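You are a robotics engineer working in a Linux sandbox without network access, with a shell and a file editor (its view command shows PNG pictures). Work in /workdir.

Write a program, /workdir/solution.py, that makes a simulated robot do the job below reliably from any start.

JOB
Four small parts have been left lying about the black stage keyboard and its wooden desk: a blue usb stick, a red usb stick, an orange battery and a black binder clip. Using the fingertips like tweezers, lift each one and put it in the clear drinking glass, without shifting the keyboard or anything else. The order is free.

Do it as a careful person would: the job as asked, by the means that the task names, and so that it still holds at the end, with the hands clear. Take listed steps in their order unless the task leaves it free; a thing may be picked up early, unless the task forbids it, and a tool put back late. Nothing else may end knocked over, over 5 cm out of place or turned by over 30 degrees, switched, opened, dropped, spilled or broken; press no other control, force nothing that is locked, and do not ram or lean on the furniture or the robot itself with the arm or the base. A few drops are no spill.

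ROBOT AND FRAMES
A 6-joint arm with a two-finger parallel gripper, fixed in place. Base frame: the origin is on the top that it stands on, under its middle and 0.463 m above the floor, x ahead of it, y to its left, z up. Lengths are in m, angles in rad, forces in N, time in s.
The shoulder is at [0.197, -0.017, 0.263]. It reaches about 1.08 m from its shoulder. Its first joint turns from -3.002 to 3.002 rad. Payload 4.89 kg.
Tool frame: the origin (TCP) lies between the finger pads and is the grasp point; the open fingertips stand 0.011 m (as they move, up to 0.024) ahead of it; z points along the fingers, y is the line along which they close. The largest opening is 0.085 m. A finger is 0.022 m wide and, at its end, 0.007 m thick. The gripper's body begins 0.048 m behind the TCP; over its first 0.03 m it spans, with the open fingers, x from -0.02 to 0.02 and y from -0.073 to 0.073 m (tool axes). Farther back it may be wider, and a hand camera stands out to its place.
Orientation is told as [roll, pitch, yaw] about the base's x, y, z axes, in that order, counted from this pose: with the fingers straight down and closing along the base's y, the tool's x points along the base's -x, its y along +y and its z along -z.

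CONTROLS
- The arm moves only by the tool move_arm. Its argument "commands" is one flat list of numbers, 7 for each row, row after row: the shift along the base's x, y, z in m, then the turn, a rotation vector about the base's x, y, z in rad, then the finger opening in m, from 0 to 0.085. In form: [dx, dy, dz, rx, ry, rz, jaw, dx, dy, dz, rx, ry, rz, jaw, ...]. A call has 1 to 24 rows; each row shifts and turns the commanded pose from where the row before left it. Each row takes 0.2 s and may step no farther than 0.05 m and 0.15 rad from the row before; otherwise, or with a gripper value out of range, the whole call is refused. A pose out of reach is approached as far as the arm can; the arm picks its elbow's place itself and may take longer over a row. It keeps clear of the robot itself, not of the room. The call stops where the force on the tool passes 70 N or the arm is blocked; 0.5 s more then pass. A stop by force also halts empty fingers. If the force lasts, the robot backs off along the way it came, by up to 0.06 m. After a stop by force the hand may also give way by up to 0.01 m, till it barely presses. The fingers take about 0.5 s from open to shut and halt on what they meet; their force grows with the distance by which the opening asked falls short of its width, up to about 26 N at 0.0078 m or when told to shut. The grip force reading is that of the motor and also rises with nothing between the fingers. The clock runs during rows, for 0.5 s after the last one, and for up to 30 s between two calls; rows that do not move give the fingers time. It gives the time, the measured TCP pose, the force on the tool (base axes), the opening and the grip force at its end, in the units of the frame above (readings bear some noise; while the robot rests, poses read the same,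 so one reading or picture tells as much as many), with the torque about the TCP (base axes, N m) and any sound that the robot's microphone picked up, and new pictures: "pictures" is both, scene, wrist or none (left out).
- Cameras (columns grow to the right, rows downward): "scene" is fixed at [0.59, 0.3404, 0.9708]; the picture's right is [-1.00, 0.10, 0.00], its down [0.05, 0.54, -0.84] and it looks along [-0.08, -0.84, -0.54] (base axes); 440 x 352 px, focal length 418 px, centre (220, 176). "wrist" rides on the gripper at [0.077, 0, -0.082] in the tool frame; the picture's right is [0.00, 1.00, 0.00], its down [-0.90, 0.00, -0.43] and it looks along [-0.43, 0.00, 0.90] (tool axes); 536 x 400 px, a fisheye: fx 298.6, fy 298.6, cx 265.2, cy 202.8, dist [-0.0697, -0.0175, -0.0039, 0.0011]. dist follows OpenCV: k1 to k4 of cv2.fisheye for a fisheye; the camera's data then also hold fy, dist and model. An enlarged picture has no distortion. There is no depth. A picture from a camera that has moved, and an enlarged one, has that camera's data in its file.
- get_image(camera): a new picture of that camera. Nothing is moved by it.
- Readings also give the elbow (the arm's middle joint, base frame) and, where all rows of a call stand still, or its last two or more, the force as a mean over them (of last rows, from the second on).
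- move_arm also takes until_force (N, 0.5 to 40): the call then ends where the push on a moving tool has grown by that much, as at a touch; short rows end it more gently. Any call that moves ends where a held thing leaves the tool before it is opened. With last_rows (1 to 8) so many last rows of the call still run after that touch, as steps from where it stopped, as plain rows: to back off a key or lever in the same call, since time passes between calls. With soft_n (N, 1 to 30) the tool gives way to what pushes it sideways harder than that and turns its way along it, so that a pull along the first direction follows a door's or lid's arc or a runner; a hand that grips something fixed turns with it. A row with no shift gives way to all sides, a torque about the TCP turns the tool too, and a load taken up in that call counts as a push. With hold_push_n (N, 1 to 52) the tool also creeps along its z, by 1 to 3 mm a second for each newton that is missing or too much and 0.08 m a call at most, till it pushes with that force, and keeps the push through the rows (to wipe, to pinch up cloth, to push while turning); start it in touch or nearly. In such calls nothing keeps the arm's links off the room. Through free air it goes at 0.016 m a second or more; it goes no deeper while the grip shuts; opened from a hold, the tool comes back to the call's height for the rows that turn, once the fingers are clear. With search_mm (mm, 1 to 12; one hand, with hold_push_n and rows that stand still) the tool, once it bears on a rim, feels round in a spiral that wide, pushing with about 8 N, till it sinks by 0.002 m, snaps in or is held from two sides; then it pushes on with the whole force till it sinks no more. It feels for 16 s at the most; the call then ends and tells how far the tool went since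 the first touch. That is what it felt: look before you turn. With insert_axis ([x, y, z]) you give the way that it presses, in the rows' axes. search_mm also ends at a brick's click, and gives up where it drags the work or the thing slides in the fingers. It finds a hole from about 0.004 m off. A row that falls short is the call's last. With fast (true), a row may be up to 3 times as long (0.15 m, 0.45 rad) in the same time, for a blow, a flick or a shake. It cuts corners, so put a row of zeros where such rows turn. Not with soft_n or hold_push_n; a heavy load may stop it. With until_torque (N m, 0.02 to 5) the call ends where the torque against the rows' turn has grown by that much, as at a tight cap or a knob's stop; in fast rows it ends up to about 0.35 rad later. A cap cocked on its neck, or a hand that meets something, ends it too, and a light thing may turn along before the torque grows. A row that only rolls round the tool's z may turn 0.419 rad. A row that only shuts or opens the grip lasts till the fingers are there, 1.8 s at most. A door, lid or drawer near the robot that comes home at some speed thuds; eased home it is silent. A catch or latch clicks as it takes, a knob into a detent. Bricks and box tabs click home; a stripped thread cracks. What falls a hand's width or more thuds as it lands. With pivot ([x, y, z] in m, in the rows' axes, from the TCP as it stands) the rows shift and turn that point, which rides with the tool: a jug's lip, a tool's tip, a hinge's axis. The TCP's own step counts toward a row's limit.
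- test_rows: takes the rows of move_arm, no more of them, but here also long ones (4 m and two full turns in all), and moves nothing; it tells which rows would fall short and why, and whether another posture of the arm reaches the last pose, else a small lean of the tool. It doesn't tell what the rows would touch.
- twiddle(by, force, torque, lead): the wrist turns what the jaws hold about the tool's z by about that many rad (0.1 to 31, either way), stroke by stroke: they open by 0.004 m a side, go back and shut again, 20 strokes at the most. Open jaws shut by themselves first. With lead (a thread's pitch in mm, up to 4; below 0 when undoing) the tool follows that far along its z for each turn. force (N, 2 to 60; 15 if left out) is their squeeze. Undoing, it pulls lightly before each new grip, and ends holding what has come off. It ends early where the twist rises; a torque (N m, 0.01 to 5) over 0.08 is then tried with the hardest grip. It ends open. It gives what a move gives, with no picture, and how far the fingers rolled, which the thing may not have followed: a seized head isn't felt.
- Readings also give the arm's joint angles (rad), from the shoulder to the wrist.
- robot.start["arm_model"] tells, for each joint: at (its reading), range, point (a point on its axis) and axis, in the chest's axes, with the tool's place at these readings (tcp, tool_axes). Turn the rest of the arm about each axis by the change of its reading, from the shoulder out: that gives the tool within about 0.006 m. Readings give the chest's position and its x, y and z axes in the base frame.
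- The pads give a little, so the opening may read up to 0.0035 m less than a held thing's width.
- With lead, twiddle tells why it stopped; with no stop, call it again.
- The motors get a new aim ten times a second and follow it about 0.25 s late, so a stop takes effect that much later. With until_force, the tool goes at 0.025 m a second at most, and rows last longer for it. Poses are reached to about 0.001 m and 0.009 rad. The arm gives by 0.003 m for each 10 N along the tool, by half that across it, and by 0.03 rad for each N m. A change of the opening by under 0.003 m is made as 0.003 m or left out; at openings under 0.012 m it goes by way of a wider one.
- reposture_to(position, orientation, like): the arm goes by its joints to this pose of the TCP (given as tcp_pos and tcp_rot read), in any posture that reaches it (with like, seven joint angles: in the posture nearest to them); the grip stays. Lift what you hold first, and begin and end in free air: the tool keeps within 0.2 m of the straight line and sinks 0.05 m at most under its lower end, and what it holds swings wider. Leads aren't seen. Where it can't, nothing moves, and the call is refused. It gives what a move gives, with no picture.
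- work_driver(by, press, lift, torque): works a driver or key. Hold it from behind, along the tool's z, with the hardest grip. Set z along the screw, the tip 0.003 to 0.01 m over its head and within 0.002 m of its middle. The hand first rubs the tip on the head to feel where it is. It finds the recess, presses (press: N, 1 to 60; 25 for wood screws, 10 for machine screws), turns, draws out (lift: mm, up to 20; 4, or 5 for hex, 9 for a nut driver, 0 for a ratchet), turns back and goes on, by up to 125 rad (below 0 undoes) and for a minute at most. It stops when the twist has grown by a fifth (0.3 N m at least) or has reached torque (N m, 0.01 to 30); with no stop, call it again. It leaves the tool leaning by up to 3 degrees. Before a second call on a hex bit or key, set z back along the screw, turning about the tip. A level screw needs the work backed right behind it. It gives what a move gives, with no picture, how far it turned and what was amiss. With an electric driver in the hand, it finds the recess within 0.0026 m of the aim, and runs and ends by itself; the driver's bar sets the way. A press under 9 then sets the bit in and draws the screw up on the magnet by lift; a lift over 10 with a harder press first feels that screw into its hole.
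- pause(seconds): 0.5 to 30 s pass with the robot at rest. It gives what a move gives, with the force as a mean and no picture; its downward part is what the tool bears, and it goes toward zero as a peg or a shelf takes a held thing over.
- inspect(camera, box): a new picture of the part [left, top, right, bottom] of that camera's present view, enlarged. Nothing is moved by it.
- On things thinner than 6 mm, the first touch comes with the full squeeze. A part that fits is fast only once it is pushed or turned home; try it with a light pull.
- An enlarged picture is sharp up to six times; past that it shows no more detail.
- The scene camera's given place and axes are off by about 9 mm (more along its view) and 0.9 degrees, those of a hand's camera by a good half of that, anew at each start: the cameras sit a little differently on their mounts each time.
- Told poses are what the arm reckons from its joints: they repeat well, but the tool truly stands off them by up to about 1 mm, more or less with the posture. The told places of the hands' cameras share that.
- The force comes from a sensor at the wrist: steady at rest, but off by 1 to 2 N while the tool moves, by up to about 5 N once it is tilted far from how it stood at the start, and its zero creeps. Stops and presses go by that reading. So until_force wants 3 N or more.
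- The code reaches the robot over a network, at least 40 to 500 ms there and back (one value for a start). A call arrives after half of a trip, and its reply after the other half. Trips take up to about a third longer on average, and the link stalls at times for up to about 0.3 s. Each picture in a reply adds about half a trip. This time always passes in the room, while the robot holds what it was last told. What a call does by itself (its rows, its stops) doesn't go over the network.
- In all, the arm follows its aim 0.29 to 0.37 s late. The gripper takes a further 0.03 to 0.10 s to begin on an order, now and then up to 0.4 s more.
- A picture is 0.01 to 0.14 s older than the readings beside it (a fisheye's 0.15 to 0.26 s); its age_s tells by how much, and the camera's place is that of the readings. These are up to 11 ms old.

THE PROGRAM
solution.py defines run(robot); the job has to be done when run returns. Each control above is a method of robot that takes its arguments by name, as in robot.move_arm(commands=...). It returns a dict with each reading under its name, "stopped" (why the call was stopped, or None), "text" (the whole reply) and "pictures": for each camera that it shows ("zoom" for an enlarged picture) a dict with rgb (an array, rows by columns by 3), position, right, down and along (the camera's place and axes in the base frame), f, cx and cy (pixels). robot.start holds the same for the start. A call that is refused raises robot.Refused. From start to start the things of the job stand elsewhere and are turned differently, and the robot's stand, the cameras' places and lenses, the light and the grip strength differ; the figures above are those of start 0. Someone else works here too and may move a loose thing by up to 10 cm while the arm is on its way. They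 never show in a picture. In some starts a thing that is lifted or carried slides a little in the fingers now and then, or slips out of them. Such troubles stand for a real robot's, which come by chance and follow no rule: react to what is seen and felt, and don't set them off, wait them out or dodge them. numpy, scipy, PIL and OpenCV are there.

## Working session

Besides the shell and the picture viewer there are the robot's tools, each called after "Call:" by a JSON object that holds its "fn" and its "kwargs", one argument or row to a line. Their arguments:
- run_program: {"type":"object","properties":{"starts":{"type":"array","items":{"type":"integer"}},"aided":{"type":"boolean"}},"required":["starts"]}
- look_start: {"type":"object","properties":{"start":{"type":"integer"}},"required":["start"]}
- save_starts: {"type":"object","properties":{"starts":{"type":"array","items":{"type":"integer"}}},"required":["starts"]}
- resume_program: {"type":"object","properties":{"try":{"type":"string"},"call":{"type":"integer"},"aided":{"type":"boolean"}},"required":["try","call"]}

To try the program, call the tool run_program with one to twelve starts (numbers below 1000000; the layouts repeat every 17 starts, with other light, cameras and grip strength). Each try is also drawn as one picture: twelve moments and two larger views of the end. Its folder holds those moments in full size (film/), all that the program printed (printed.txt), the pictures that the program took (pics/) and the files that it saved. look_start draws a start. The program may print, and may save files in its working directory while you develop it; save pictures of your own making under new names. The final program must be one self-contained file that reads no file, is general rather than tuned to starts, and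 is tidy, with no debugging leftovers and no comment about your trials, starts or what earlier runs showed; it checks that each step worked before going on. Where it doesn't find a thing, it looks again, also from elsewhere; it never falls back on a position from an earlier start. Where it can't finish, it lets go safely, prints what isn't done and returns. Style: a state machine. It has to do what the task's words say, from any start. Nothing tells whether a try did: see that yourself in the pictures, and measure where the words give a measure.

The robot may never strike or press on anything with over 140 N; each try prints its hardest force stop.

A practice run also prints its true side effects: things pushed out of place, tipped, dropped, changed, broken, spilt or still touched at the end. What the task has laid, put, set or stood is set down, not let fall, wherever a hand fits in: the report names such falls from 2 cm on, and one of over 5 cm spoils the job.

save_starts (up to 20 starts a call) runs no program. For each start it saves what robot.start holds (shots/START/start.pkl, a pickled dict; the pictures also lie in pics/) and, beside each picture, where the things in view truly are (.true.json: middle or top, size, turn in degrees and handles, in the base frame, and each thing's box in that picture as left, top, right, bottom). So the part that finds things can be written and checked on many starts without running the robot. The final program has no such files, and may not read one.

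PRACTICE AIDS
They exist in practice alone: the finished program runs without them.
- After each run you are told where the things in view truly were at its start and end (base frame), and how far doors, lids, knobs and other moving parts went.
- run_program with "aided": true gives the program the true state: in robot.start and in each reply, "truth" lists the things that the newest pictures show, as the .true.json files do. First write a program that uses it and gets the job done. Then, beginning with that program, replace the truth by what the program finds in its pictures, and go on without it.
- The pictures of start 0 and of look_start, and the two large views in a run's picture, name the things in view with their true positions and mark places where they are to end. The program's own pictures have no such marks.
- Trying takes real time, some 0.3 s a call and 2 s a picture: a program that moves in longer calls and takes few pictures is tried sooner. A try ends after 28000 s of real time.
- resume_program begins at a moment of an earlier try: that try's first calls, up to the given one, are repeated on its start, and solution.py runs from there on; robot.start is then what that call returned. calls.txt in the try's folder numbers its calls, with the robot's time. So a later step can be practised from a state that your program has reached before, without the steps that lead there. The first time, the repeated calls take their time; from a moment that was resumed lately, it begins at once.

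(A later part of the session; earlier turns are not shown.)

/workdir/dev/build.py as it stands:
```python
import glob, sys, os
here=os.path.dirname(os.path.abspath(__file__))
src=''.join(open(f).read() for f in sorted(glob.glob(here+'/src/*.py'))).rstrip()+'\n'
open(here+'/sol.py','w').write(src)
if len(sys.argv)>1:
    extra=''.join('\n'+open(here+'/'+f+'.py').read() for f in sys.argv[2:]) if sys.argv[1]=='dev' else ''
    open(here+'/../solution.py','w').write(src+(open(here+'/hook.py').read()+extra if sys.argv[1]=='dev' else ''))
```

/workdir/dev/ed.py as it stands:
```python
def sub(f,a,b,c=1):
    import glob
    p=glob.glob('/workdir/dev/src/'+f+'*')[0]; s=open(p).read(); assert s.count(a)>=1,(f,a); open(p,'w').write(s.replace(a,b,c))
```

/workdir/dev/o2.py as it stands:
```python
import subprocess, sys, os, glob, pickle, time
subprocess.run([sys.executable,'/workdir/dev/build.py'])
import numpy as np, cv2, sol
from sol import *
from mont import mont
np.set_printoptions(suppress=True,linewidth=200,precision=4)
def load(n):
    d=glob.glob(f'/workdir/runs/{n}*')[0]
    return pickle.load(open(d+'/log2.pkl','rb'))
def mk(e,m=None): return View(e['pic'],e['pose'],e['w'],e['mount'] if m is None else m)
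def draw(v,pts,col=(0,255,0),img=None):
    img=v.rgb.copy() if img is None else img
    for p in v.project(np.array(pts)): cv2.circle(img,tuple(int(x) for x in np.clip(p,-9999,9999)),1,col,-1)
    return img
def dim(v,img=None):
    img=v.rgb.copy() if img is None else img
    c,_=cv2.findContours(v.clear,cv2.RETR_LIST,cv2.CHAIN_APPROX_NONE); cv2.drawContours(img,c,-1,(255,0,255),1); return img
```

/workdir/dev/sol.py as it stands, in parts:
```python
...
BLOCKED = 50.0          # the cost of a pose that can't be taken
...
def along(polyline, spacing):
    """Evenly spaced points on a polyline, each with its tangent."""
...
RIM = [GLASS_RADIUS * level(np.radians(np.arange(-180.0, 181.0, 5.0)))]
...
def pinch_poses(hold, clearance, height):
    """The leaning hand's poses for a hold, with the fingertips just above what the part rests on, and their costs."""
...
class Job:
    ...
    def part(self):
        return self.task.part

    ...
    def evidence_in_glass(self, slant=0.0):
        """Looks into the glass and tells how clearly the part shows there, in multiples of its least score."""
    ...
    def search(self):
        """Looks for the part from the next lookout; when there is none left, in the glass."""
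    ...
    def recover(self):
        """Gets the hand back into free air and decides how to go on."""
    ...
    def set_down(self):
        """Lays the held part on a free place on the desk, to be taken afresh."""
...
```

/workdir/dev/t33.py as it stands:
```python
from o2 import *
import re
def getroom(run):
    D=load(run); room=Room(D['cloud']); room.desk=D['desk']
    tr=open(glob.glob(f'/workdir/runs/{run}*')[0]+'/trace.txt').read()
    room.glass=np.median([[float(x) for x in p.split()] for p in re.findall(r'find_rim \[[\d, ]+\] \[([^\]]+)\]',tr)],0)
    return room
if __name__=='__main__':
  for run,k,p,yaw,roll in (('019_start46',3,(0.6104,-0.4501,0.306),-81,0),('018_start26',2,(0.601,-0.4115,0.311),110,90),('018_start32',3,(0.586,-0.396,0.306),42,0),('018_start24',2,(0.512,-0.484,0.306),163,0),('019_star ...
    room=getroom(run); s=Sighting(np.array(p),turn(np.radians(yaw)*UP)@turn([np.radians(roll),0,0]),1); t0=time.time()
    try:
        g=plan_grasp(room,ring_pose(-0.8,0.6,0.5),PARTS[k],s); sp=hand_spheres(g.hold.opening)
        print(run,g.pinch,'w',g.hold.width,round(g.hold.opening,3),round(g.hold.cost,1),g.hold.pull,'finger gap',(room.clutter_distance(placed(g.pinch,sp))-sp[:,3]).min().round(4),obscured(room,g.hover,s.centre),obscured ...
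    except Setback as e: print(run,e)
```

Call:
{"fn": "run_program", "kwargs": {
  "starts": [35,36,37,39],
  "aided": true
}}

```text
start 35: the program ran to its end; ended at 600 s after 258 calls; force stops 0; side effects: none; picture: runs/020_start35/film.png
truly, at the start (base frame, m): usb stick middle [0.673, -0.275, 0.419], turned 135.0 degrees; drinking glass middle [0.455, -0.429, 0.345], turned -51.0 degrees; usb stick middle [0.79, -0.194, 0.401], turned 131.0 degrees; rechargeable battery middle [0.438, -0.651, 0.309], turned 135.0 degrees; binder clip middle [0.327, -0.491, 0.31], turned -22.0 degrees
truly, at the end (base frame, m): usb stick middle [0.449, -0.424, 0.332], turned 121.0 degrees; drinking glass middle [0.455, -0.428, 0.345], turned -51.0 degrees; usb stick middle [0.455, -0.428, 0.345], turned -139.0 degrees; rechargeable battery middle [0.461, -0.416, 0.322], turned 138.0 degrees; binder clip middle [0.455, -0.432, 0.318], turned -37.0 degrees; white master button middle [0.592, -0.473, 0.552], slid to -0.0 (shut 0.0, open 0.002); channel seven treble knob middle [0.617, -0.496, 0.559], turned to 135.0 degrees (shut 0.0, open 270.0); channel seven bass knob middle [0.638, -0.477, 0.552], turned to 195.0 degrees (shut 0.0, open 270.0); controller play button middle [0.665, -0.407, 0.526], slid to -0.0 (shut 0.0, open 0.002); keyboard power switch middle [0.605, -0.293, 0.424], turned to 11.0 degrees (shut -11.0, open 11.0); channel seven pan knob middle [0.658, -0.458, 0.544], turned to 135.0 degrees (shut 0.0, open 270.0); channel six treble knob middle [0.636, -0.516, 0.559], turned to 165.0 degrees (shut 0.0, open 270.0); channel six bass knob middle [0.656, -0.497, 0.552], turned to 225.0 degrees (shut 0.0, open 270.0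); controller stop button middle [0.68, -0.393, 0.52], slid to -0.0 (shut 0.0, open 0.002); channel seven fader middle [0.676, -0.442, 0.536], slid to 0.06 (shut 0.0, open 0.06); channel six pan knob middle [0.677, -0.478, 0.544], turned to 135.0 degrees (shut 0.0, open 270.0)
truly, parts that move: white master button slides from 0 (shut) to 2 (open) mm: -0 at the start, -0 to -0 on the way, -0 at the end; channel seven treble knob turns from 0 (shut) to 270 (open) degrees: 135 at the start, 135 to 135 on the way, 135 at the end; channel seven bass knob turns from 0 (shut) to 270 (open) degrees: 195 at the start, 195 to 195 on the way, 195 at the end; channel six treble knob turns from 0 (shut) to 270 (open) degrees: 165 at the start, 165 to 165 on the way, 165 at the end; channel seven pan knob turns from 0 (shut) to 270 (open) degrees: 135 at the start, 135 to 135 on the way, 135 at the end; channel six bass knob turns from 0 (shut) to 270 (open) degrees: 225 at the start, 225 to 225 on the way, 225 at the end; channel five treble knob turns from 0 (shut) to 270 (open) degrees: 195 at the start, 195 to 195 on the way, 195 at the end; controller play button slides from 0 (shut) to 2 (open) mm: -0 at the start, -0 to -0 on the way, -0 at the end
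carry: the blue USB stick slipped out of the fingers
carry: the blue USB stick slipped out of the fingers
carry: the red USB stick slipped out of the fingers
pinch: the fingers didn't close on the red USB stick as they should
binder clip: in the glass
battery: in the glass
blue USB stick: in the glass
red USB stick: in the glass

start 36: the program ran to its end; ended at 390 s after 193 calls; force stops 0; side effects: none; picture: runs/020_start36/film.png
truly, at the start (base frame, m): usb stick middle [0.673, -0.275, 0.419], turned 135.0 degrees; drinking glass middle [0.528, -0.385, 0.345], turned 15.0 degrees; usb stick middle [0.79, -0.194, 0.401], turned 131.0 degrees; rechargeable battery middle [0.438, -0.651, 0.309], turned 135.0 degrees; binder clip middle [0.349, -0.469, 0.31], turned 137.0 degrees; white master button middle [0.592, -0.473, 0.552], slid to -0.0 (shut 0.0, open 0.002); keyboard power switch middle [0.605, -0.293, 0.424], turned to 11.0 degrees (shut -11.0, open 11.0); channel seven treble knob middle [0.617, -0.496, 0.559], turned to 135.0 degrees (shut 0.0, open 270.0); channel seven bass knob middle [0.638, -0.477, 0.552], turned to 195.0 degrees (shut 0.0, open 270.0); controller play button middle [0.665, -0.407, 0.526], slid to -0.0 (shut 0.0, open 0.002); channel seven pan knob middle [0.658, -0.458, 0.544], turned to 135.0 degrees (shut 0.0, open 270.0); controller stop button middle [0.68, -0.393, 0.52], slid to -0.0 (shut 0.0, open 0.002); channel six treble knob middle [0.636, -0.516, 0.559], turned to 165.0 degrees (shut 0.0, open 270.0); channel seven fader middle [0.676, -0.442, 0.536], slid to 0.06 (shut 0.0, open 0.06); controller record button middle [0.694, -0.379, 0.515], slid to -0.0 (shut 0.0, open 0.002)
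truly, at the end (base frame, m): usb stick middle [0.543, -0.389, 0.333], turned 15.0 degrees; drinking glass middle [0.528, -0.385, 0.345], turned 15.0 degrees; usb stick middle [0.539, -0.392, 0.344], turned 6.0 degrees; rechargeable battery middle [0.536, -0.391, 0.324], turned -51.0 degrees; binder clip middle [0.532, -0.387, 0.318], turned 166.0 degrees; white master button middle [0.592, -0.473, 0.552], slid to -0.0 (shut 0.0, open 0.002); keyboard power switch middle [0.605, -0.293, 0.424], turned to 11.0 degrees (shut -11.0, open 11.0); channel seven treble knob middle [0.617, -0.496, 0.559], turned to 135.0 degrees (shut 0.0, open 270.0); controller play button middle [0.665, -0.407, 0.526], slid to -0.0 (shut 0.0, open 0.002); channel seven bass knob middle [0.638, -0.477, 0.552], turned to 195.0 degrees (shut 0.0, open 270.0); controller stop button middle [0.68, -0.393, 0.52], slid to -0.0 (shut 0.0, open 0.002); channel seven pan knob middle [0.658, -0.458, 0.544], turned to 135.0 degrees (shut 0.0, open 270.0); channel seven fader middle [0.676, -0.442, 0.536], slid to 0.06 (shut 0.0, open 0.06); controller record button middle [0.694, -0.379, 0.515], slid to -0.0 (shut 0.0, open 0.002); channel six treble knob middle [0.636, -0.516, 0.559], turned to 165.0 degrees (shut 0.0, open 270.0); channel six bass knob middle [0.656, -0.497, 0.552], turned to 225.0 degrees (shut 0.0, open 270.0)
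truly, parts that move: white master button slides from 0 (shut) to 2 (open) mm: -0 at the start, -0 to -0 on the way, -0 at the end; keyboard power switch turns from -11 (shut) to 11 (open) degrees: 11 at the start, 11 to 11 on the way, 11 at the end; channel seven treble knob turns from 0 (shut) to 270 (open) degrees: 135 at the start, 135 to 135 on the way, 135 at the end; channel seven bass knob turns from 0 (shut) to 270 (open) degrees: 195 at the start, 195 to 195 on the way, 195 at the end; controller play button slides from 0 (shut) to 2 (open) mm: -0 at the start, -0 to -0 on the way, -0 at the end; channel seven pan knob turns from 0 (shut) to 270 (open) degrees: 135 at the start, 135 to 135 on the way, 135 at the end; controller stop button slides from 0 (shut) to 2 (open) mm: -0 at the start, -0 to -0 on the way, -0 at the end; channel six treble knob turns from 0 (shut) to 270 (open) degrees: 165 at the start, 165 to 165 on the way, 165 at the end
carry: the blue USB stick slipped out of the fingers
carry: the red USB stick slipped out of the fingers
binder clip: in the glass
battery: in the glass
blue USB stick: in the glass
red USB stick: in the glass

start 37: the program ran to its end; ended at 395 s after 227 calls; force stops 0; side effects: none; picture: runs/020_start37/film.png
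truly, at the start (base frame, m): usb stick middle [0.637, -0.31, 0.419], turned 135.0 degrees; drinking glass middle [0.419, -0.426, 0.345], turned -141.0 degrees; usb stick middle [0.754, -0.229, 0.401], turned 131.0 degrees; rechargeable battery middle [0.403, -0.686, 0.309], turned 135.0 degrees; binder clip middle [0.287, -0.569, 0.31], turned -152.0 degrees
truly, at the end (base frame, m): usb stick middle [0.423, -0.424, 0.324], turned -45.0 degrees; drinking glass middle [0.419, -0.426, 0.345], turned -141.0 degrees; usb stick middle [0.427, -0.426, 0.331], turned 133.0 degrees; rechargeable battery middle [0.432, -0.439, 0.321], turned -131.0 degrees; binder clip middle [0.414, -0.433, 0.318], turned -160.0 degrees; white master button middle [0.557, -0.509, 0.552], slid to -0.0 (shut 0.0, open 0.002); channel seven treble knob middle [0.582, -0.531, 0.559], turned to 135.0 degrees (shut 0.0, open 270.0); channel seven bass knob middle [0.602, -0.512, 0.552], turned to 195.0 degrees (shut 0.0, open 270.0); keyboard power switch middle [0.57, -0.328, 0.424], turned to 11.0 degrees (shut -11.0, open 11.0); controller play button middle [0.629, -0.442, 0.526], slid to -0.0 (shut 0.0, open 0.002); channel seven pan knob middle [0.623, -0.493, 0.544], turned to 135.0 degrees (shut 0.0, open 270.0); controller stop button middle [0.644, -0.428, 0.52], slid to -0.0 (shut 0.0, open 0.002); channel six treble knob middle [0.6, -0.551, 0.559], turned to 165.0 degrees (shut 0.0, open 270.0); channel seven fader middle [0.64, -0.477, 0.536], slid to 0.06 (shut 0.0, open 0.06); channel six bass knob middle [0.621, -0.532, 0.552], turned to 225.0 degrees (shut 0.0, open 270.0); controller record button middle [0.659, -0.414, 0.515], slid to -0.0 (shut 0.0, open 0.002)
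truly, parts that move: white master button slides from 0 (shut) to 2 (open) mm: -0 at the start, -0 to -0 on the way, -0 at the end; channel seven treble knob turns from 0 (shut) to 270 (open) degrees: 135 at the start, 135 to 135 on the way, 135 at the end; channel seven bass knob turns from 0 (shut) to 270 (open) degrees: 195 at the start, 195 to 195 on the way, 195 at the end; channel six treble knob turns from 0 (shut) to 270 (open) degrees: 165 at the start, 165 to 165 on the way, 165 at the end; channel seven pan knob turns from 0 (shut) to 270 (open) degrees: 135 at the start, 135 to 135 on the way, 135 at the end; channel six bass knob turns from 0 (shut) to 270 (open) degrees: 225 at the start, 225 to 225 on the way, 225 at the end; controller play button slides from 0 (shut) to 2 (open) mm: -0 at the start, -0 to -0 on the way, -0 at the end; channel seven fader slides from 0 (shut) to 60 (open) mm: 60 at the start, 60 to 60 on the way, 60 at the end
carry: the blue USB stick slipped out of the fingers
carry: the red USB stick slipped out of the fingers
binder clip: in the glass
battery: in the glass
blue USB stick: in the glass
red USB stick: in the glass

start 39: the program ran to its end; ended at 341 s after 164 calls; force stops 0; side effects: none; picture: runs/020_start39/film.png
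truly, at the start (base frame, m): usb stick middle [0.673, -0.346, 0.419], turned 135.0 degrees; drinking glass middle [0.489, -0.473, 0.345], turned -143.0 degrees; usb stick middle [0.79, -0.264, 0.401], turned 131.0 degrees; rechargeable battery middle [0.438, -0.721, 0.309], turned 135.0 degrees; binder clip middle [0.322, -0.62, 0.31], turned 103.0 degrees
truly, at the end (base frame, m): usb stick middle [0.487, -0.454, 0.319], turned 127.0 degrees; drinking glass middle [0.489, -0.473, 0.345], turned -143.0 degrees; usb stick middle [0.482, -0.466, 0.326], turned 7.0 degrees; rechargeable battery middle [0.485, -0.491, 0.325], turned 169.0 degrees; binder clip middle [0.486, -0.477, 0.318], turned 102.0 degrees; white master button middle [0.592, -0.544, 0.552], slid to -0.0 (shut 0.0, open 0.002); keyboard power switch middle [0.605, -0.363, 0.424], turned to 11.0 degrees (shut -11.0, open 11.0); channel seven treble knob middle [0.617, -0.566, 0.559], turned to 135.0 degrees (shut 0.0, open 270.0); channel seven bass knob middle [0.638, -0.547, 0.552], turned to 195.0 degrees (shut 0.0, open 270.0); channel seven pan knob middle [0.658, -0.528, 0.544], turned to 135.0 degrees (shut 0.0, open 270.0); channel seven fader middle [0.676, -0.512, 0.536], slid to 0.06 (shut 0.0, open 0.06); channel six treble knob middle [0.636, -0.587, 0.559], turned to 165.0 degrees (shut 0.0, open 270.0); channel six bass knob middle [0.656, -0.568, 0.552], turned to 225.0 degrees (shut 0.0, open 270.0); channel five treble knob middle [0.654, -0.607, 0.559], turned to 195.0 degrees (shut 0.0, open 270.0); channel four treble knob middle [0.673, -0.627, 0.559], turned to 225.0 degrees (shut 0.0, open 270.0); fader controller middle [0.722, -0.56, 0.519], turned 133.0 degrees
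truly, parts that move: highest c key turns from 0 (shut) to 2 (open) degrees: -0 at the start, -0 to -0 on the way, -0 at the end; very high a sharp key turns from 0 (shut) to 3 (open) degrees: -0 at the start, -0 to -0 on the way, -0 at the end; very high b key turns from 0 (shut) to 2 (open) degrees: -0 at the start, -0 to -0 on the way, -0 at the end; white master button slides from 0 (shut) to 2 (open) mm: -0 at the start, -0 to -0 on the way, -0 at the end; very high g sharp key turns from 0 (shut) to 3 (open) degrees: -0 at the start, -0 to -0 on the way, -0 at the end; channel seven fader slides from 0 (shut) to 60 (open) mm: 60 at the start, 60 to 60 on the way, 60 at the end; very high a key turns from 0 (shut) to 2 (open) degrees: -0 at the start, -0 to -0 on the way, -0 at the end; channel seven pan knob turns from 0 (shut) to 270 (open) degrees: 135 at the start, 135 to 135 on the way, 135 at the end
carry: the blue USB stick slipped out of the fingers
carry: the red USB stick slipped out of the fingers
binder clip: in the glass
battery: in the glass
blue USB stick: in the glass
red USB stick: in the glass
```

```bash
cd /workdir/dev && python story.py 020; for s in 35 36 37 39; do echo == $s; grep -A12 "== drag" ../runs/020_start$s/trace.txt | grep -E "before|after|feel|!!|EXC|drag" | cut -c1-200; done
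```

```text
== 35
[360.4 c149 r429] == drag blue USB stick [ 0.5903 -0.3952  0.3405 -0.1378 -0.4201  1.5762] w 0.0
[360.4 c150 r432]    !! stopped in row 11: the force on the tool changed by as much as was asked; the commanded pose now lies on the row's line, as far along as the tool got
[363.6 c151 r434]    !! stopped in row 4: the force on the tool changed by as much as was asked; the commanded pose now lies on the row's line, as far along as the tool got
[365.5 c151 r434]    feel False err mm [-0.3  0.1  1.7 -0.5  0.2 -5.1] z 0.3344 F [0.7, 1.1, 1.3]
[373.1 c155 r445]    after [ 0.573  -0.3692  0.3056] ['([ 0.603  -0.3972  0.3052] [ 0.  0. 12.] 0.31)']
== 36
== 37
[272.3 c150 r373] == drag blue USB stick [ 0.423  -0.5553  0.3396  0.0382 -0.0381 -0.784 ] w 0.0
[272.3 c151 r375]    !! stopped in row 9: the force on the tool changed by as much as was asked; the commanded pose now lies on the row's line, as far along as the tool got
[274.6 c152 r377]    !! stopped in row 3: the force on the tool changed by as much as was asked; the commanded pose now lies on the row's line, as far along as the tool got
[275.9 c152 r377]    feel False err mm [-0.  -0.3  2.6  1.2 -1.1  1.4] z 0.3347 F [0.2, 0.9, 0.6]
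[282.9 c156 r386]    after [ 0.4238 -0.6148  0.3076] ['([ 0.4258 -0.6048  0.3051] [ 0.  0. 60.] 0.38)']
== 39Traceback (most recent call last):
  File "/workdir/dev/story.py", line 17, in <module>
    v=[float(x) for x in g.split('[')[2].split(']')[0].split()]; w,o,k=re.search(r'w ([\d.]+) open ([\d.]+) cost ([\d.]+)',g).groups()
                                                                       ^^^^^^^^^^^^^^^^^^^^^^^^^^^^^^^^^^^^^^^^^^^^^^^^^^^^^^^^^^^^^
AttributeError: 'NoneType' object has no attribute 'groups'
```

```bash
cd /workdir/dev && sed -i 's/cost (\[\\d.\]+)/cost (-?[\\d.]+)/' story.py && python story.py 020; sed -n '/== aim blue/,/== tick_off blue/p' ../runs/020_start35/trace.txt | grep -vE "find_rim|plan_route|plan_view|spot" | cut -c1-230 | sed -n 15,75p
```

```text
020_start35 
   BIN: P(0.32,-0.50,0.33 l0.0) OK 
   BAT: P(0.44,-0.65,0.33 l0.0) OK 
   BLU: P(0.67,-0.27,0.44 l0.1) drop s1 s1 P(0.67,-0.28,0.44 l0.1) <SLIP c132> s1 s1 P(0.59,-0.40,0.34 l0.4) DRAG P(0.61,-0.40,0.33 l0.6 w18/32) OK 
   RED: P(0.79,-0.20,0.42 l0.0) drop s1 s1 P(0.76,-0.22,0.43 l0.1) <fingers didnt close on  as t c231> P(0.76,-0.22,0.43 l0.2 w08/22) <click, click c245> OK
020_start36 
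   BIN: P(0.35,-0.46,0.33 l0.0) OK 
   BAT: P(0.44,-0.65,0.33 l0.0) OK 
   BLU: P(0.67,-0.28,0.44 l0.1) drop s1 s1 P(0.67,-0.28,0.44 l0.1) OK 
   RED: P(0.79,-0.20,0.42 l0.0) drop s1 s1 P(0.66,-0.30,0.45 l0.2) OK
020_start37 
   BIN: P(0.28,-0.56,0.33 l0.0) OK 
   BAT: P(0.40,-0.69,0.33 l0.0) OK 
   BLU: P(0.64,-0.31,0.44 l0.1) drop s1 s1 P(0.60,-0.37,0.45 l0.3 w54/68) setdown P(0.42,-0.56,0.34 l0.1) DRAG P(0.42,-0.61,0.33 l0.1) OK 
   RED: P(0.75,-0.23,0.42 l0.0) drop s1 s1 P(0.58,-0.36,0.45 l0.3) OK
020_start39 
   BIN: P(0.33,-0.62,0.33 l0.0) OK 
   BAT: P(0.44,-0.72,0.33 l0.1) OK 
   BLU: P(0.67,-0.35,0.44 l0.1) drop s1 s1 P(0.65,-0.36,0.45 l0.1) OK 
   RED: P(0.79,-0.27,0.43 l0.1) drop s1 OK
[280.2 c111 r347]    INJECT drop at [0.6275, -0.307, 0.4835]
[285.1 c111 r347]    EXC Setback('the blue USB stick slipped out of the fingers')
[285.1 c111 r347] == recover blue USB stick [ 0.6275 -0.307   0.4835 -0.1845  0.0391  0.7773] w 0.0
[285.1 c111 r347] == choose blue USB stick [ 0.6275 -0.307   0.4835 -0.1845  0.0391  0.7773] w 0.0
[285.1 c111 r347] == search blue USB stick [ 0.6275 -0.307   0.4835 -0.1845  0.0391  0.7773] w 0.0
[285.1 c111 r347]    truth [('usb stick', [0.668, -0.278, 0.42], 135.0, 97), ('drinking ', [0.455, -0.428, 0.345], -51.0, 0), ('usb stick', [0.79, -0.194, 0.401], 131.0, 90)]
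[285.1 c111 r347] == review blue USB stick [ 0.6275 -0.307   0.4835 -0.1845  0.0391  0.7773] w 0.0
[288.1 c114 r354] == search blue USB stick [ 0.5105 -0.3752  0.4353 -0.1827  0.1724  0.7714] w 0.0
[293.7 c117 r361] == aim blue USB stick [ 0.6506 -0.2689  0.6096 -0.0024  0.0059  1.063 ] w 0.0846
[293.7 c117 r361]    plan_grasp  pinch [ 0.6696 -0.2736  0.4483 -0.1038  0.0934  0.8378] aside [0.0464 0.0515 0.    ] w 0.018 open 0.032 cost 0.0 pull None 0.1s
[302.9 c123 r371]    measure [51, 53] ([ 0.6669 -0.277   0.42  ] [  -0.7   -6.1 -135.1] 1.00) 0.6s
[302.9 c123 r371]    plan_grasp  pinch [ 0.6673 -0.2769  0.4419 -0.0675  0.0838  0.7838] aside [0.0493 0.0492 0.    ] w 0.018 open 0.032 cost 0.0 pull None 0.1s
[308.2 c124 r373]    truth [('usb stick', [0.668, -0.278, 0.42], 135.0, 97), ('drinking ', [0.455, -0.428, 0.345], -51.0, 0), ('usb stick', [0.79, -0.194, 0.401], 131.0, 90)]
[308.2 c124 r373] == approach blue USB stick [ 0.6719 -0.2732  0.4919 -0.0729  0.0855  0.7855] w 0.032
[310.8 c125 r375]    feel True err mm [-0.  -0.7  0.4  1.7 -1.   0.6] z 0.4703 F [-0.4, 0.9, 0.6]
[310.8 c127 r377]    still_there  True 0.0s
[315.4 c128 r380]    feel True err mm [-0.3  0.3 -0.3  1.7 -1.   0.6] z 0.4456 F [0.4, 0.7, 0.8]
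[315.4 c128 r380] == pinch blue USB stick [ 0.6673 -0.2763  0.4456 -0.0657  0.0828  0.7844] w 0.032
[318.0 c129 r381]    feel True err mm [-0.1  0.7  0.4  1.7 -1.   0.6] z 0.4423 F [-0.1, 0.4, 0.9]
[320.3 c130 r384]    grip 0.0 -> 0.0179 F 32.9 [0.0, 0.4, 0.8]
[322.7 c131 r386] == carry blue USB stick [ 0.6712 -0.2743  0.4916 -0.0657  0.0828  0.7844] w 0.0179
[322.7 c131 r387]    plan_insertion  [ 0.4556 -0.426   0.4335  0.      0.      0.7844] [ 0.4556 -0.426   0.3741  0.      0.      0.7844] 0.4s
[322.7 c132 r393]    !! stopped in row 13: the held thing left the tool; the commanded pose is now the measured one
[327.4 c132 r393]    EXC Setback('the blue USB stick slipped out of the fingers')
[327.4 c132 r393] == recover blue USB stick [ 0.4619 -0.4224  0.4338 -0.0332 -0.0005  0.7793] w 0.0
[327.4 c132 r393] == choose blue USB stick [ 0.4619 -0.4224  0.4338 -0.0332 -0.0005  0.7793] w 0.0
[327.4 c132 r393] == search blue USB stick [ 0.4619 -0.4224  0.4338 -0.0332 -0.0005  0.7793] w 0.0
[327.4 c132 r393]    truth [('usb stick', [0.604, -0.398, 0.312], 101.0, 80), ('drinking ', [0.455, -0.428, 0.345], -51.0, 0), ('usb stick', [0.79, -0.194, 0.401], 131.0, 90)]
[327.4 c132 r393] == review blue USB stick [ 0.4619 -0.4224  0.4338 -0.0332 -0.0005  0.7793] w 0.0
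[329.7 c135 r399] == search blue USB stick [ 0.5092 -0.3739  0.4356 -0.1776  0.1733  0.7621] w 0.0
[334.9 c138 r405] == aim blue USB stick [ 0.4812 -0.3833  0.4901 -0.0018  0.0053  1.117 ] w 0.085
[334.9 c138 r406]    plan_grasp  pinch [ 0.5953 -0.3948  0.3367 -0.1396 -0.4189  1.5708] aside [-0.0353  0.0434  0.    ] w 0.000 open 0.000 cost -4.0 pull [-0.0283  0.0283  0.    ] 1.1s
[345.9 c144 r417]    measure [61, 63] ([ 0.6016 -0.3977  0.3057] [  -0.    -0.  -167.3] 0.99) 0.5s
[345.9 c144 r417]    plan_grasp  pinch [ 0.5917 -0.3963  0.3367 -0.1396 -0.4189  1.5708] aside [-0.0353  0.0434  0.    ] w 0.000 open 0.000 cost -4.0 pull [-0.0283  0.0283  0.    ] 0.2s
[350.7 c145 r419]    truth [('usb stick', [0.603, -0.398, 0.306], 103.0, 90), ('drinking ', [0.455, -0.428, 0.345], -51.0, 0), ('usb stick', [0.79, -0.194, 0.401], 131.0, 90)]
[350.7 c145 r419] == approach blue USB stick [ 0.5457 -0.3808  0.4398 -0.1426 -0.4188  1.5674] w 0.0
[355.7 c146 r423]    feel True err mm [ 0.3 -0.5  0.7 -2.9  0.1 -3.4] z 0.3654 F [0.7, 1.3, 0.5]
[355.7 c148 r426]    still_there  True 0.0s
[360.4 c149 r429]    feel True err mm [ 0.4  0.5 -0.2  1.8 -1.2  5.4] z 0.3405 F [0.4, 1.2, 0.6]
[360.4 c149 r429]    before [ 0.6016 -0.3977  0.3057] [-0.0283  0.0283  0.    ]
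[360.4 c149 r429] == drag blue USB stick [ 0.5903 -0.3952  0.3405 -0.1378 -0.4201  1.5762] w 0.0
[360.4 c150 r432]    !! stopped in row 11: the force on the tool changed by as much as was asked; the commanded pose now lies on the row's line, as far along as the tool got
[363.6 c151 r434]    !! stopped in row 4: the force on the tool changed by as much as was asked; the commanded pose now lies on the row's line, as far along as the tool got
[365.5 c151 r434]    feel False err mm [-0.3  0.1  1.7 -0.5  0.2 -5.1] z 0.3344 F [0.7, 1.1, 1.3]
[373.1 c155 r445]    after [ 0.573  -0.3692  0.3056] ['([ 0.603  -0.3972  0.3052] [ 0.  0. 12.] 0.31)']
[373.1 c155 r445] == choose blue USB stick [ 0.5172 -0.3521  0.4392 -0.1383 -0.4199  1.5752] w 0.0
[373.1 c155 r445] == aim blue USB stick [ 0.5172 -0.3521  0.4392 -0.1383 -0.4199  1.5752] w 0.0
[373.1 c155 r446]    plan_grasp  pinch [ 0.5873 -0.3975  0.3309 -0.0324 -0.4351 -2.9322] aside [-0.0622 -0.015   0.    ] w 0.018 open 0.032 cost 0.4 pull None 1.0s
[391.4 c163 r464]    measure [69, 71] ([ 0.6019 -0.3994  0.3057] [   0.    -0.  -167.9] 0.99) 0.4s
[391.4 c163 r464]    plan_grasp  pinch [ 0.6052 -0.3955  0.3306 -0.0021 -0.5717 -2.9298] aside [-0.0576 -0.0148  0.    ] w 0.018 open 0.032 cost 0.4 pull None 0.2s
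[396.3 c164 r467]    truth [('usb stick', [0.603, -0.399, 0.306], 102.0, 90), ('drinking ', [0.455, -0.428, 0.345], -51.0, 0), ('usb stick', [0.79, -0.194, 0.401], 131.0, 90)]
[396.3 c164 r467] == approach blue USB stick [ 0.5389 -0.3964  0.4341 -0.0037 -0.5697 -2.9328] w 0.0324
[401.6 c165 r471]    feel True err mm [-0.2  1.4 -0.   3.5  2.   6. ] z 0.3586 F [1.8, 1.0, 1.7]
[401.6 c167 r473]    still_there  True 0.0s
[406.5 c168 r476]    feel True err mm [ 0.9 -0.2 -0.2 -2.3 -1.8  0.7] z 0.3344 F [1.3, 2.0, 1.4]
[406.5 c168 r476] == pinch blue USB stick [ 0.6036 -0.3957  0.3344 -0.0043 -0.5735 -2.9292] w 0.0324
[409.1 c169 r477]    feel True err mm [-0.6  0.2  0.1 -2.3 -1.8  0.7] z 0.3307 F [0.5, 1.2, 1.1]
[411.3 c170 r479]    grip 0.0 -> 0.0183 F 32.6 [0.5, 1.2, 1.3]
[414.7 c171 r483] == carry blue USB stick [ 0.5391 -0.3956  0.4341 -0.0009 -0.5674 -2.9301] w 0.0183
[414.7 c171 r483]    plan_insertion  [ 0.4658 -0.4196  0.4422  0.      0.     -2.4813] [ 0.4658 -0.4196  0.3721  0.      0.     -2.4813] 0.3s
[422.0 c174 r491] == insert blue USB stick [ 0.4636 -0.4202  0.4421  0.0031 -0.004  -2.485 ] w 0.0183
```

```bash
cd /workdir/dev && sed -n '/== aim red/,/== tick_off red/p' ../runs/020_start35/trace.txt | grep -vE "find_rim|plan_route|plan_view|spot|== choose" | cut -c1-230 | sed -n 15,62p; cat t23.py
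```

```text
[467.9 c198 r543]    INJECT drop at [0.7175, -0.2396, 0.4739]
[473.1 c198 r543]    EXC Setback('the red USB stick slipped out of the fingers')
[473.1 c198 r543] == recover red USB stick [ 0.7175 -0.2396  0.4739 -0.1142  0.0082 -2.4137] w 0.0
[473.1 c198 r543] == search red USB stick [ 0.7175 -0.2396  0.4739 -0.1142  0.0082 -2.4137] w 0.0
[473.1 c198 r543]    truth [('usb stick', [0.448, -0.425, 0.332], 121.0, 83), ('drinking ', [0.455, -0.428, 0.345], -51.0, 0), ('usb stick', [0.764, -0.222, 0.406], -45.0, 90)]
[473.1 c198 r543] == review red USB stick [ 0.7175 -0.2396  0.4739 -0.1142  0.0082 -2.4137] w 0.0
[477.3 c201 r551] == search red USB stick [ 0.4008 -0.4845  0.436   0.1747 -0.1804 -2.3333] w 0.0
[483.2 c204 r558] == aim red USB stick [ 0.6791 -0.2644  0.5857  0.0045  0.0004 -2.581 ] w 0.085
[483.2 c204 r558]    plan_grasp  pinch [ 0.7645 -0.2227  0.423   0.     -0.      0.8378] aside [0.0468 0.052  0.    ] w 0.018 open 0.032 cost 0.0 pull None 0.1s
[497.5 c211 r574]    measure [89, 91] ([ 0.7624 -0.2209  0.4088] [  28.1   -5.9 -134.6] 0.97) 0.9s
[497.5 c211 r574]    plan_grasp  pinch [ 0.7537 -0.2143  0.4294 -0.3046 -0.3814  0.8524] aside [0.0458 0.0529 0.0015] w 0.018 open 0.032 cost 0.0 pull None 0.0s
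[507.2 c217 r587]    measure [93, 95] ([ 0.7661 -0.223   0.4014] [   5.7    0.7 -134.2] 0.88) 0.6s
[507.2 c217 r587]    plan_grasp  pinch [ 0.7629 -0.2231  0.4231 -0.0604 -0.0806  0.7991] aside [0.0488 0.0502 0.0009] w 0.018 open 0.032 cost 0.0 pull None 0.0s
[516.6 c223 r600]    measure [97, 99] ([ 0.7619 -0.2217  0.4081] [  -6.7   -7.5 -135.6] 0.78) 0.5s
[516.6 c223 r600]    plan_grasp  pinch [ 0.7627 -0.223   0.4323  0.0513  0.0389  0.7619] aside [0.005  0.0599 0.0029] w 0.018 open 0.032 cost 0.0 pull None 0.0s
[521.3 c224 r602]    truth [('usb stick', [0.448, -0.425, 0.332], 121.0, 83), ('drinking ', [0.455, -0.428, 0.345], -51.0, 0), ('usb stick', [0.764, -0.222, 0.406], -45.0, 90)]
[521.3 c224 r602] == approach red USB stick [ 0.7648 -0.226   0.4823  0.0536  0.0351  0.7684] w 0.0324
[523.9 c225 r604]    feel True err mm [ 0.3  0.2  0.2 -5.   1.  -0.8] z 0.4605 F [0.4, 0.3, 1.5]
[523.9 c227 r607]    still_there  True 0.0s
[528.5 c228 r609]    feel True err mm [-0.4 -0.6 -0.2  4.2  4.4 -0.7] z 0.4361 F [1.1, 1.1, 1.0]
[528.5 c228 r609] == pinch red USB stick [ 0.7625 -0.2238  0.4361  0.0555  0.0432  0.7612] w 0.0324
[531.0 c229 r611]    feel True err mm [ 0.2  0.4  0.8 -0.9 -3.3 -0.6] z 0.4331 F [-0.2, 0.7, 1.3]
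[533.2 c230 r615]    grip 0.0 -> 0.0086 F 32.5 [0.3, 1.2, 2.0]
[535.6 c231 r619]    grip 0.032 -> 0.032 F 0.1 [-0.3, 0.5, 1.2]
[535.6 c231 r619]    EXC Setback("the fingers didn't close on the red USB stick as they should")
[535.6 c231 r619] == recover red USB stick [ 0.7629 -0.2226  0.4329  0.0504  0.0356  0.7613] w 0.032
[538.0 c232 r622] == aim red USB stick [ 0.7646 -0.2257  0.4818  0.0533  0.0411  0.7612] w 0.032
[538.0 c232 r622]    plan_grasp  pinch [ 0.7625 -0.225   0.4324  0.1848 -0.0273 -2.3913] aside [-0.0602 -0.0012  0.    ] w 0.018 open 0.032 cost 0.0 pull None 0.1s
[550.3 c239 r642]    measure [103, 105] ([ 0.7622 -0.2193  0.4101] [ -86.1    9.1 -135. ] 0.80) 0.8s
[550.3 c239 r642]    plan_grasp  pinch [ 0.7599 -0.224   0.4284  0.1503 -0.0734 -2.3517] aside [-0.0599 -0.0034  0.    ] w 0.008 open 0.022 cost 0.0 pull None 0.1s
[555.3 c240 r644]    truth [('usb stick', [0.448, -0.425, 0.332], 121.0, 83), ('drinking ', [0.455, -0.428, 0.345], -51.0, 0), ('usb stick', [0.762, -0.219, 0.406], -146.0, 90)]
[555.3 c240 r644] == approach red USB stick [ 0.7558 -0.2318  0.479   0.1539 -0.0732 -2.3465] w 0.0218
[558.0 c241 r646]    feel True err mm [-0.7 -0.2 -0.  -4.9  3.8 -4.2] z 0.4564 F [0.4, 0.9, 1.3]
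[558.0 c243 r649]    still_there  True 0.0s
[562.5 c244 r653]    feel True err mm [ 0.3 -0.4  0.8  5.7  0.9  5.4] z 0.4332 F [1.7, 0.6, 2.4]
[562.5 c244 r653] == pinch red USB stick [ 0.7599 -0.225   0.4332  0.156  -0.0724 -2.3463] w 0.0218
[562.5 c245 r658]    !! heard: click, click
[565.2 c245 r658]    feel True err mm [ 0.4 -0.2 -0.2 -7.6 -3.  -2.7] z 0.4282 F [1.5, 0.6, 3.6]
[567.6 c246 r663]    grip 0.0 -> 0.0082 F 20.4 [1.0, 1.5, 3.8]
[570.1 c247 r667] == carry red USB stick [ 0.7562 -0.2318  0.4783  0.1546 -0.0731 -2.3553] w 0.0082
[570.1 c247 r667]    plan_insertion  [ 0.4544 -0.4255  0.4351  0.      0.     -2.3553] [ 0.4544 -0.4255  0.3722  0.      0.     -2.3553] 0.3s
[579.0 c250 r683] == insert red USB stick [ 0.4563 -0.4261  0.4347  0.005  -0.0021 -2.355 ] w 0.0082
[584.8 c251 r690]    feel True err mm [-0.3  0.  -0.3 -4.2  1.4  0.3] z 0.3719 F [0.3, 0.5, 2.0]
[584.8 c252 r692]    rim_surrounds_hand  True 0.0s
[588.0 c253 r696]    grip 0.0122 -> 0.0121 F 0.1 [0.6, 0.6, 1.6]
[590.8 c254 r699] == confirm red USB stick [ 0.4571 -0.4268  0.4353  0.0071  0.0043 -2.354 ] w 0.0121
[593.2 c257 r705] == tick_off red USB stick [ 0.4009 -0.4839  0.4352  0.1751 -0.1801 -2.3313] w 0.0121
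from o2 import *
ims=[]
for a in sys.argv[1:]:
    if '_' in a: L=load(a)['log']; continue
    n=int(a); v=mk(L[n]); im=cv2.resize(v.rgb,(400,300)); cv2.putText(im,f"{n} {L[n]['tag']}",(5,15),0,.5,(0,255,0),1); ims.append(im)
while len(ims)%3: ims.append(ims[0]*0)
cv2.imwrite('/workdir/pics/a.png',np.vstack([np.hstack(ims[i:i+3]) for i in range(0,len(ims),3)])[...,::-1])
```

```bash
cd /workdir/dev && python t23.py 020_start35 89 91 93 95 97 99 101 103 105
```

```text
(no output)
```

View /workdir/pics/a.png

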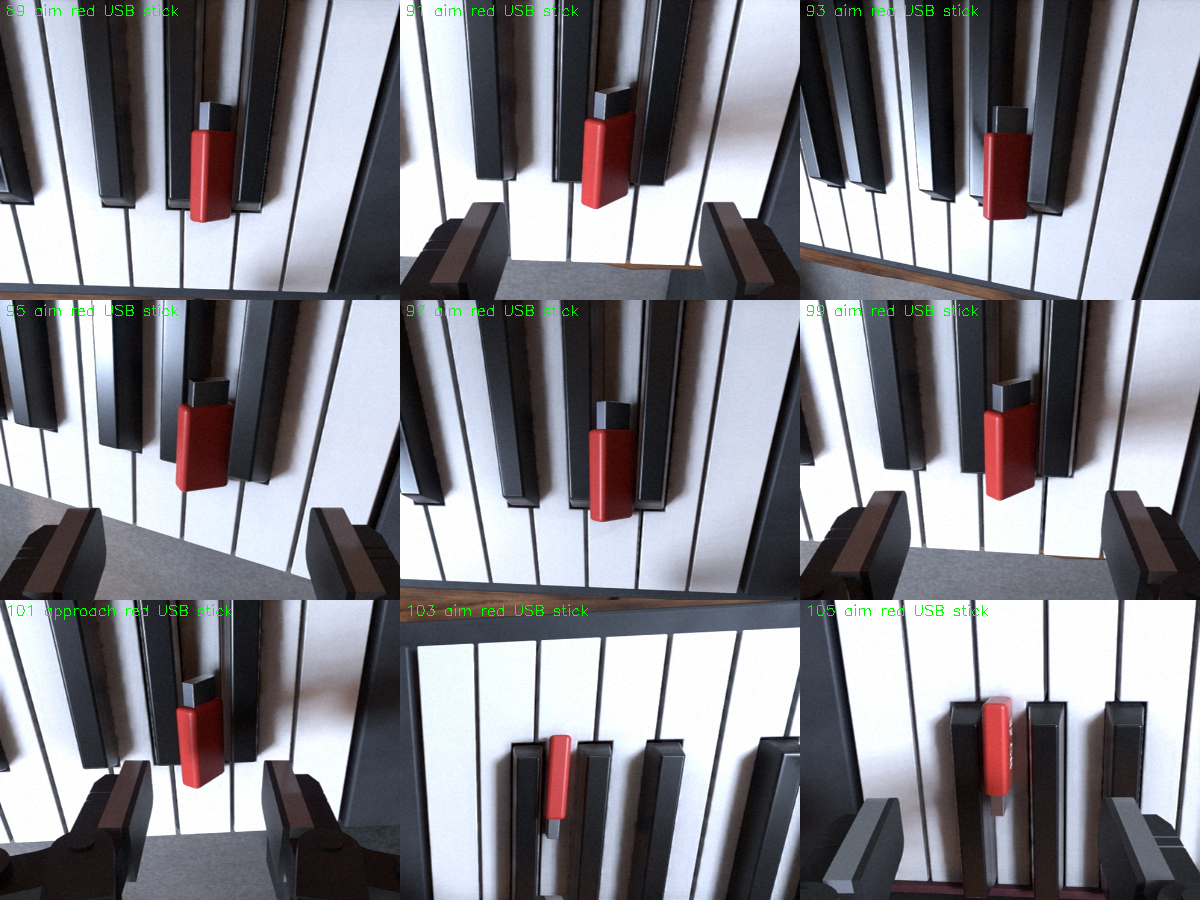

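```bash
cd /workdir/dev && python - <<'E'
from ed import sub
sub('d',"""    best, least, shares = None, BLOCKED, np.linspace(0, 1, 8)[:, None, None]
    for hold in sorted(ways, key=lambda each: each.cost):
        poses, costs = pinch_poses(hold, 0.0007 if on_desk else 0.0015, height)
""","""    clearance = 0.0007 if on_desk else height - (0.011 if part.round else 0.0065)      # keeps the fingers off keys
    best, least, shares = None, BLOCKED, np.linspace(0, 1, 8)[:, None, None]
    for hold in sorted(ways, key=lambda each: each.cost):
        poses, costs = pinch_poses(hold, clearance, height)
""")
sub('d',"""    tilting = np.abs(roll) * (0.008 / height) ** 2 * hold.width / 0.018 * (3 + 30 * np.abs(roll))
""","""    tilting = np.abs(roll) * (0.008 / height) ** 2 * max(hold.width / 0.018, 0.5) * (3 + 30 * np.abs(roll))
""")
sub('c',"""        unmoved = known is not None and np.linalg.norm(exact.centre - known) < 0.01
        if len(support) > (0.4 if unmoved else 0.75) * len(along(RIM[0], 0.001)[0]) and np.percentile(support, 22) > weak_side:
""","""        unmoved = known is not None and np.linalg.norm(exact.centre - known) < 0.01
        in_sight = len(support) / len(along(RIM[0], 0.001)[0])
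        if in_sight > (0.4 if unmoved else 0.75) and np.percentile(support, 22) > weak_side:
""")
sub('e',"""        if self.evidence_in_glass(self.GLASS_SLANTS[max(task.rounds - 1, 0)]) > (self.LIKELY if task.rounds else self.CERTAIN):
""","""        evidence = self.evidence_in_glass(self.GLASS_SLANTS[max(task.rounds - 1, 0)])
        if evidence > (self.LIKELY if task.rounds else self.CERTAIN):
""")
sub('e',"""    survey -> gauge -> choose -> aim -> pinch -> carry -> insert -> confirm -> choose ... -> finish
    A part that isn't where it should be is looked for by review and search; one that can't go into the glass
    as it is held goes by set_down. A step that fails raises Setback, which leads to recover.
""","""    survey -> gauge -> choose -> aim -> approach -> pinch -> carry -> insert -> confirm -> choose ... -> finish
    A part that isn't where it should be is looked for by review and search. One that lies too cramped for a
    pinch goes by drag, and one that can't go into the glass as it is held by set_down. A step that fails raises
    Setback, which leads to recover.
""")
E
python t33.py; awk 'length>120{print FILENAME": "FNR}' src/*.py; python build.py dev; cp -r src src_021
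```

```text
019_start46 [ 0.5973 -0.4591  0.3343  0.6047 -0.7775 -2.3562] w 0.0 0.0 2.2 [-0.099 -0.099  0.   ] finger gap 0.002 False False 2.9
018_start26 [ 0.5899 -0.4103  0.3344 -0.1191 -0.4891 -1.2217] w 0.008 0.022 0.0 None finger gap 0.0073 False False 0.3
018_start32 no room for the hand at the red USB stick
018_start24 [ 0.5089 -0.4892  0.3366  0.2715 -0.074  -3.927 ] w 0.0 0.0 2.1 [-0.0383 -0.0924  0.    ] finger gap 0.0143 False False 2.3
019_start41 [ 0.5441 -0.6257  0.3288  0.1795 -0.2139  0.6981] w 0.018 0.032 0.0 None finger gap 0.0048 False False 0.1
```

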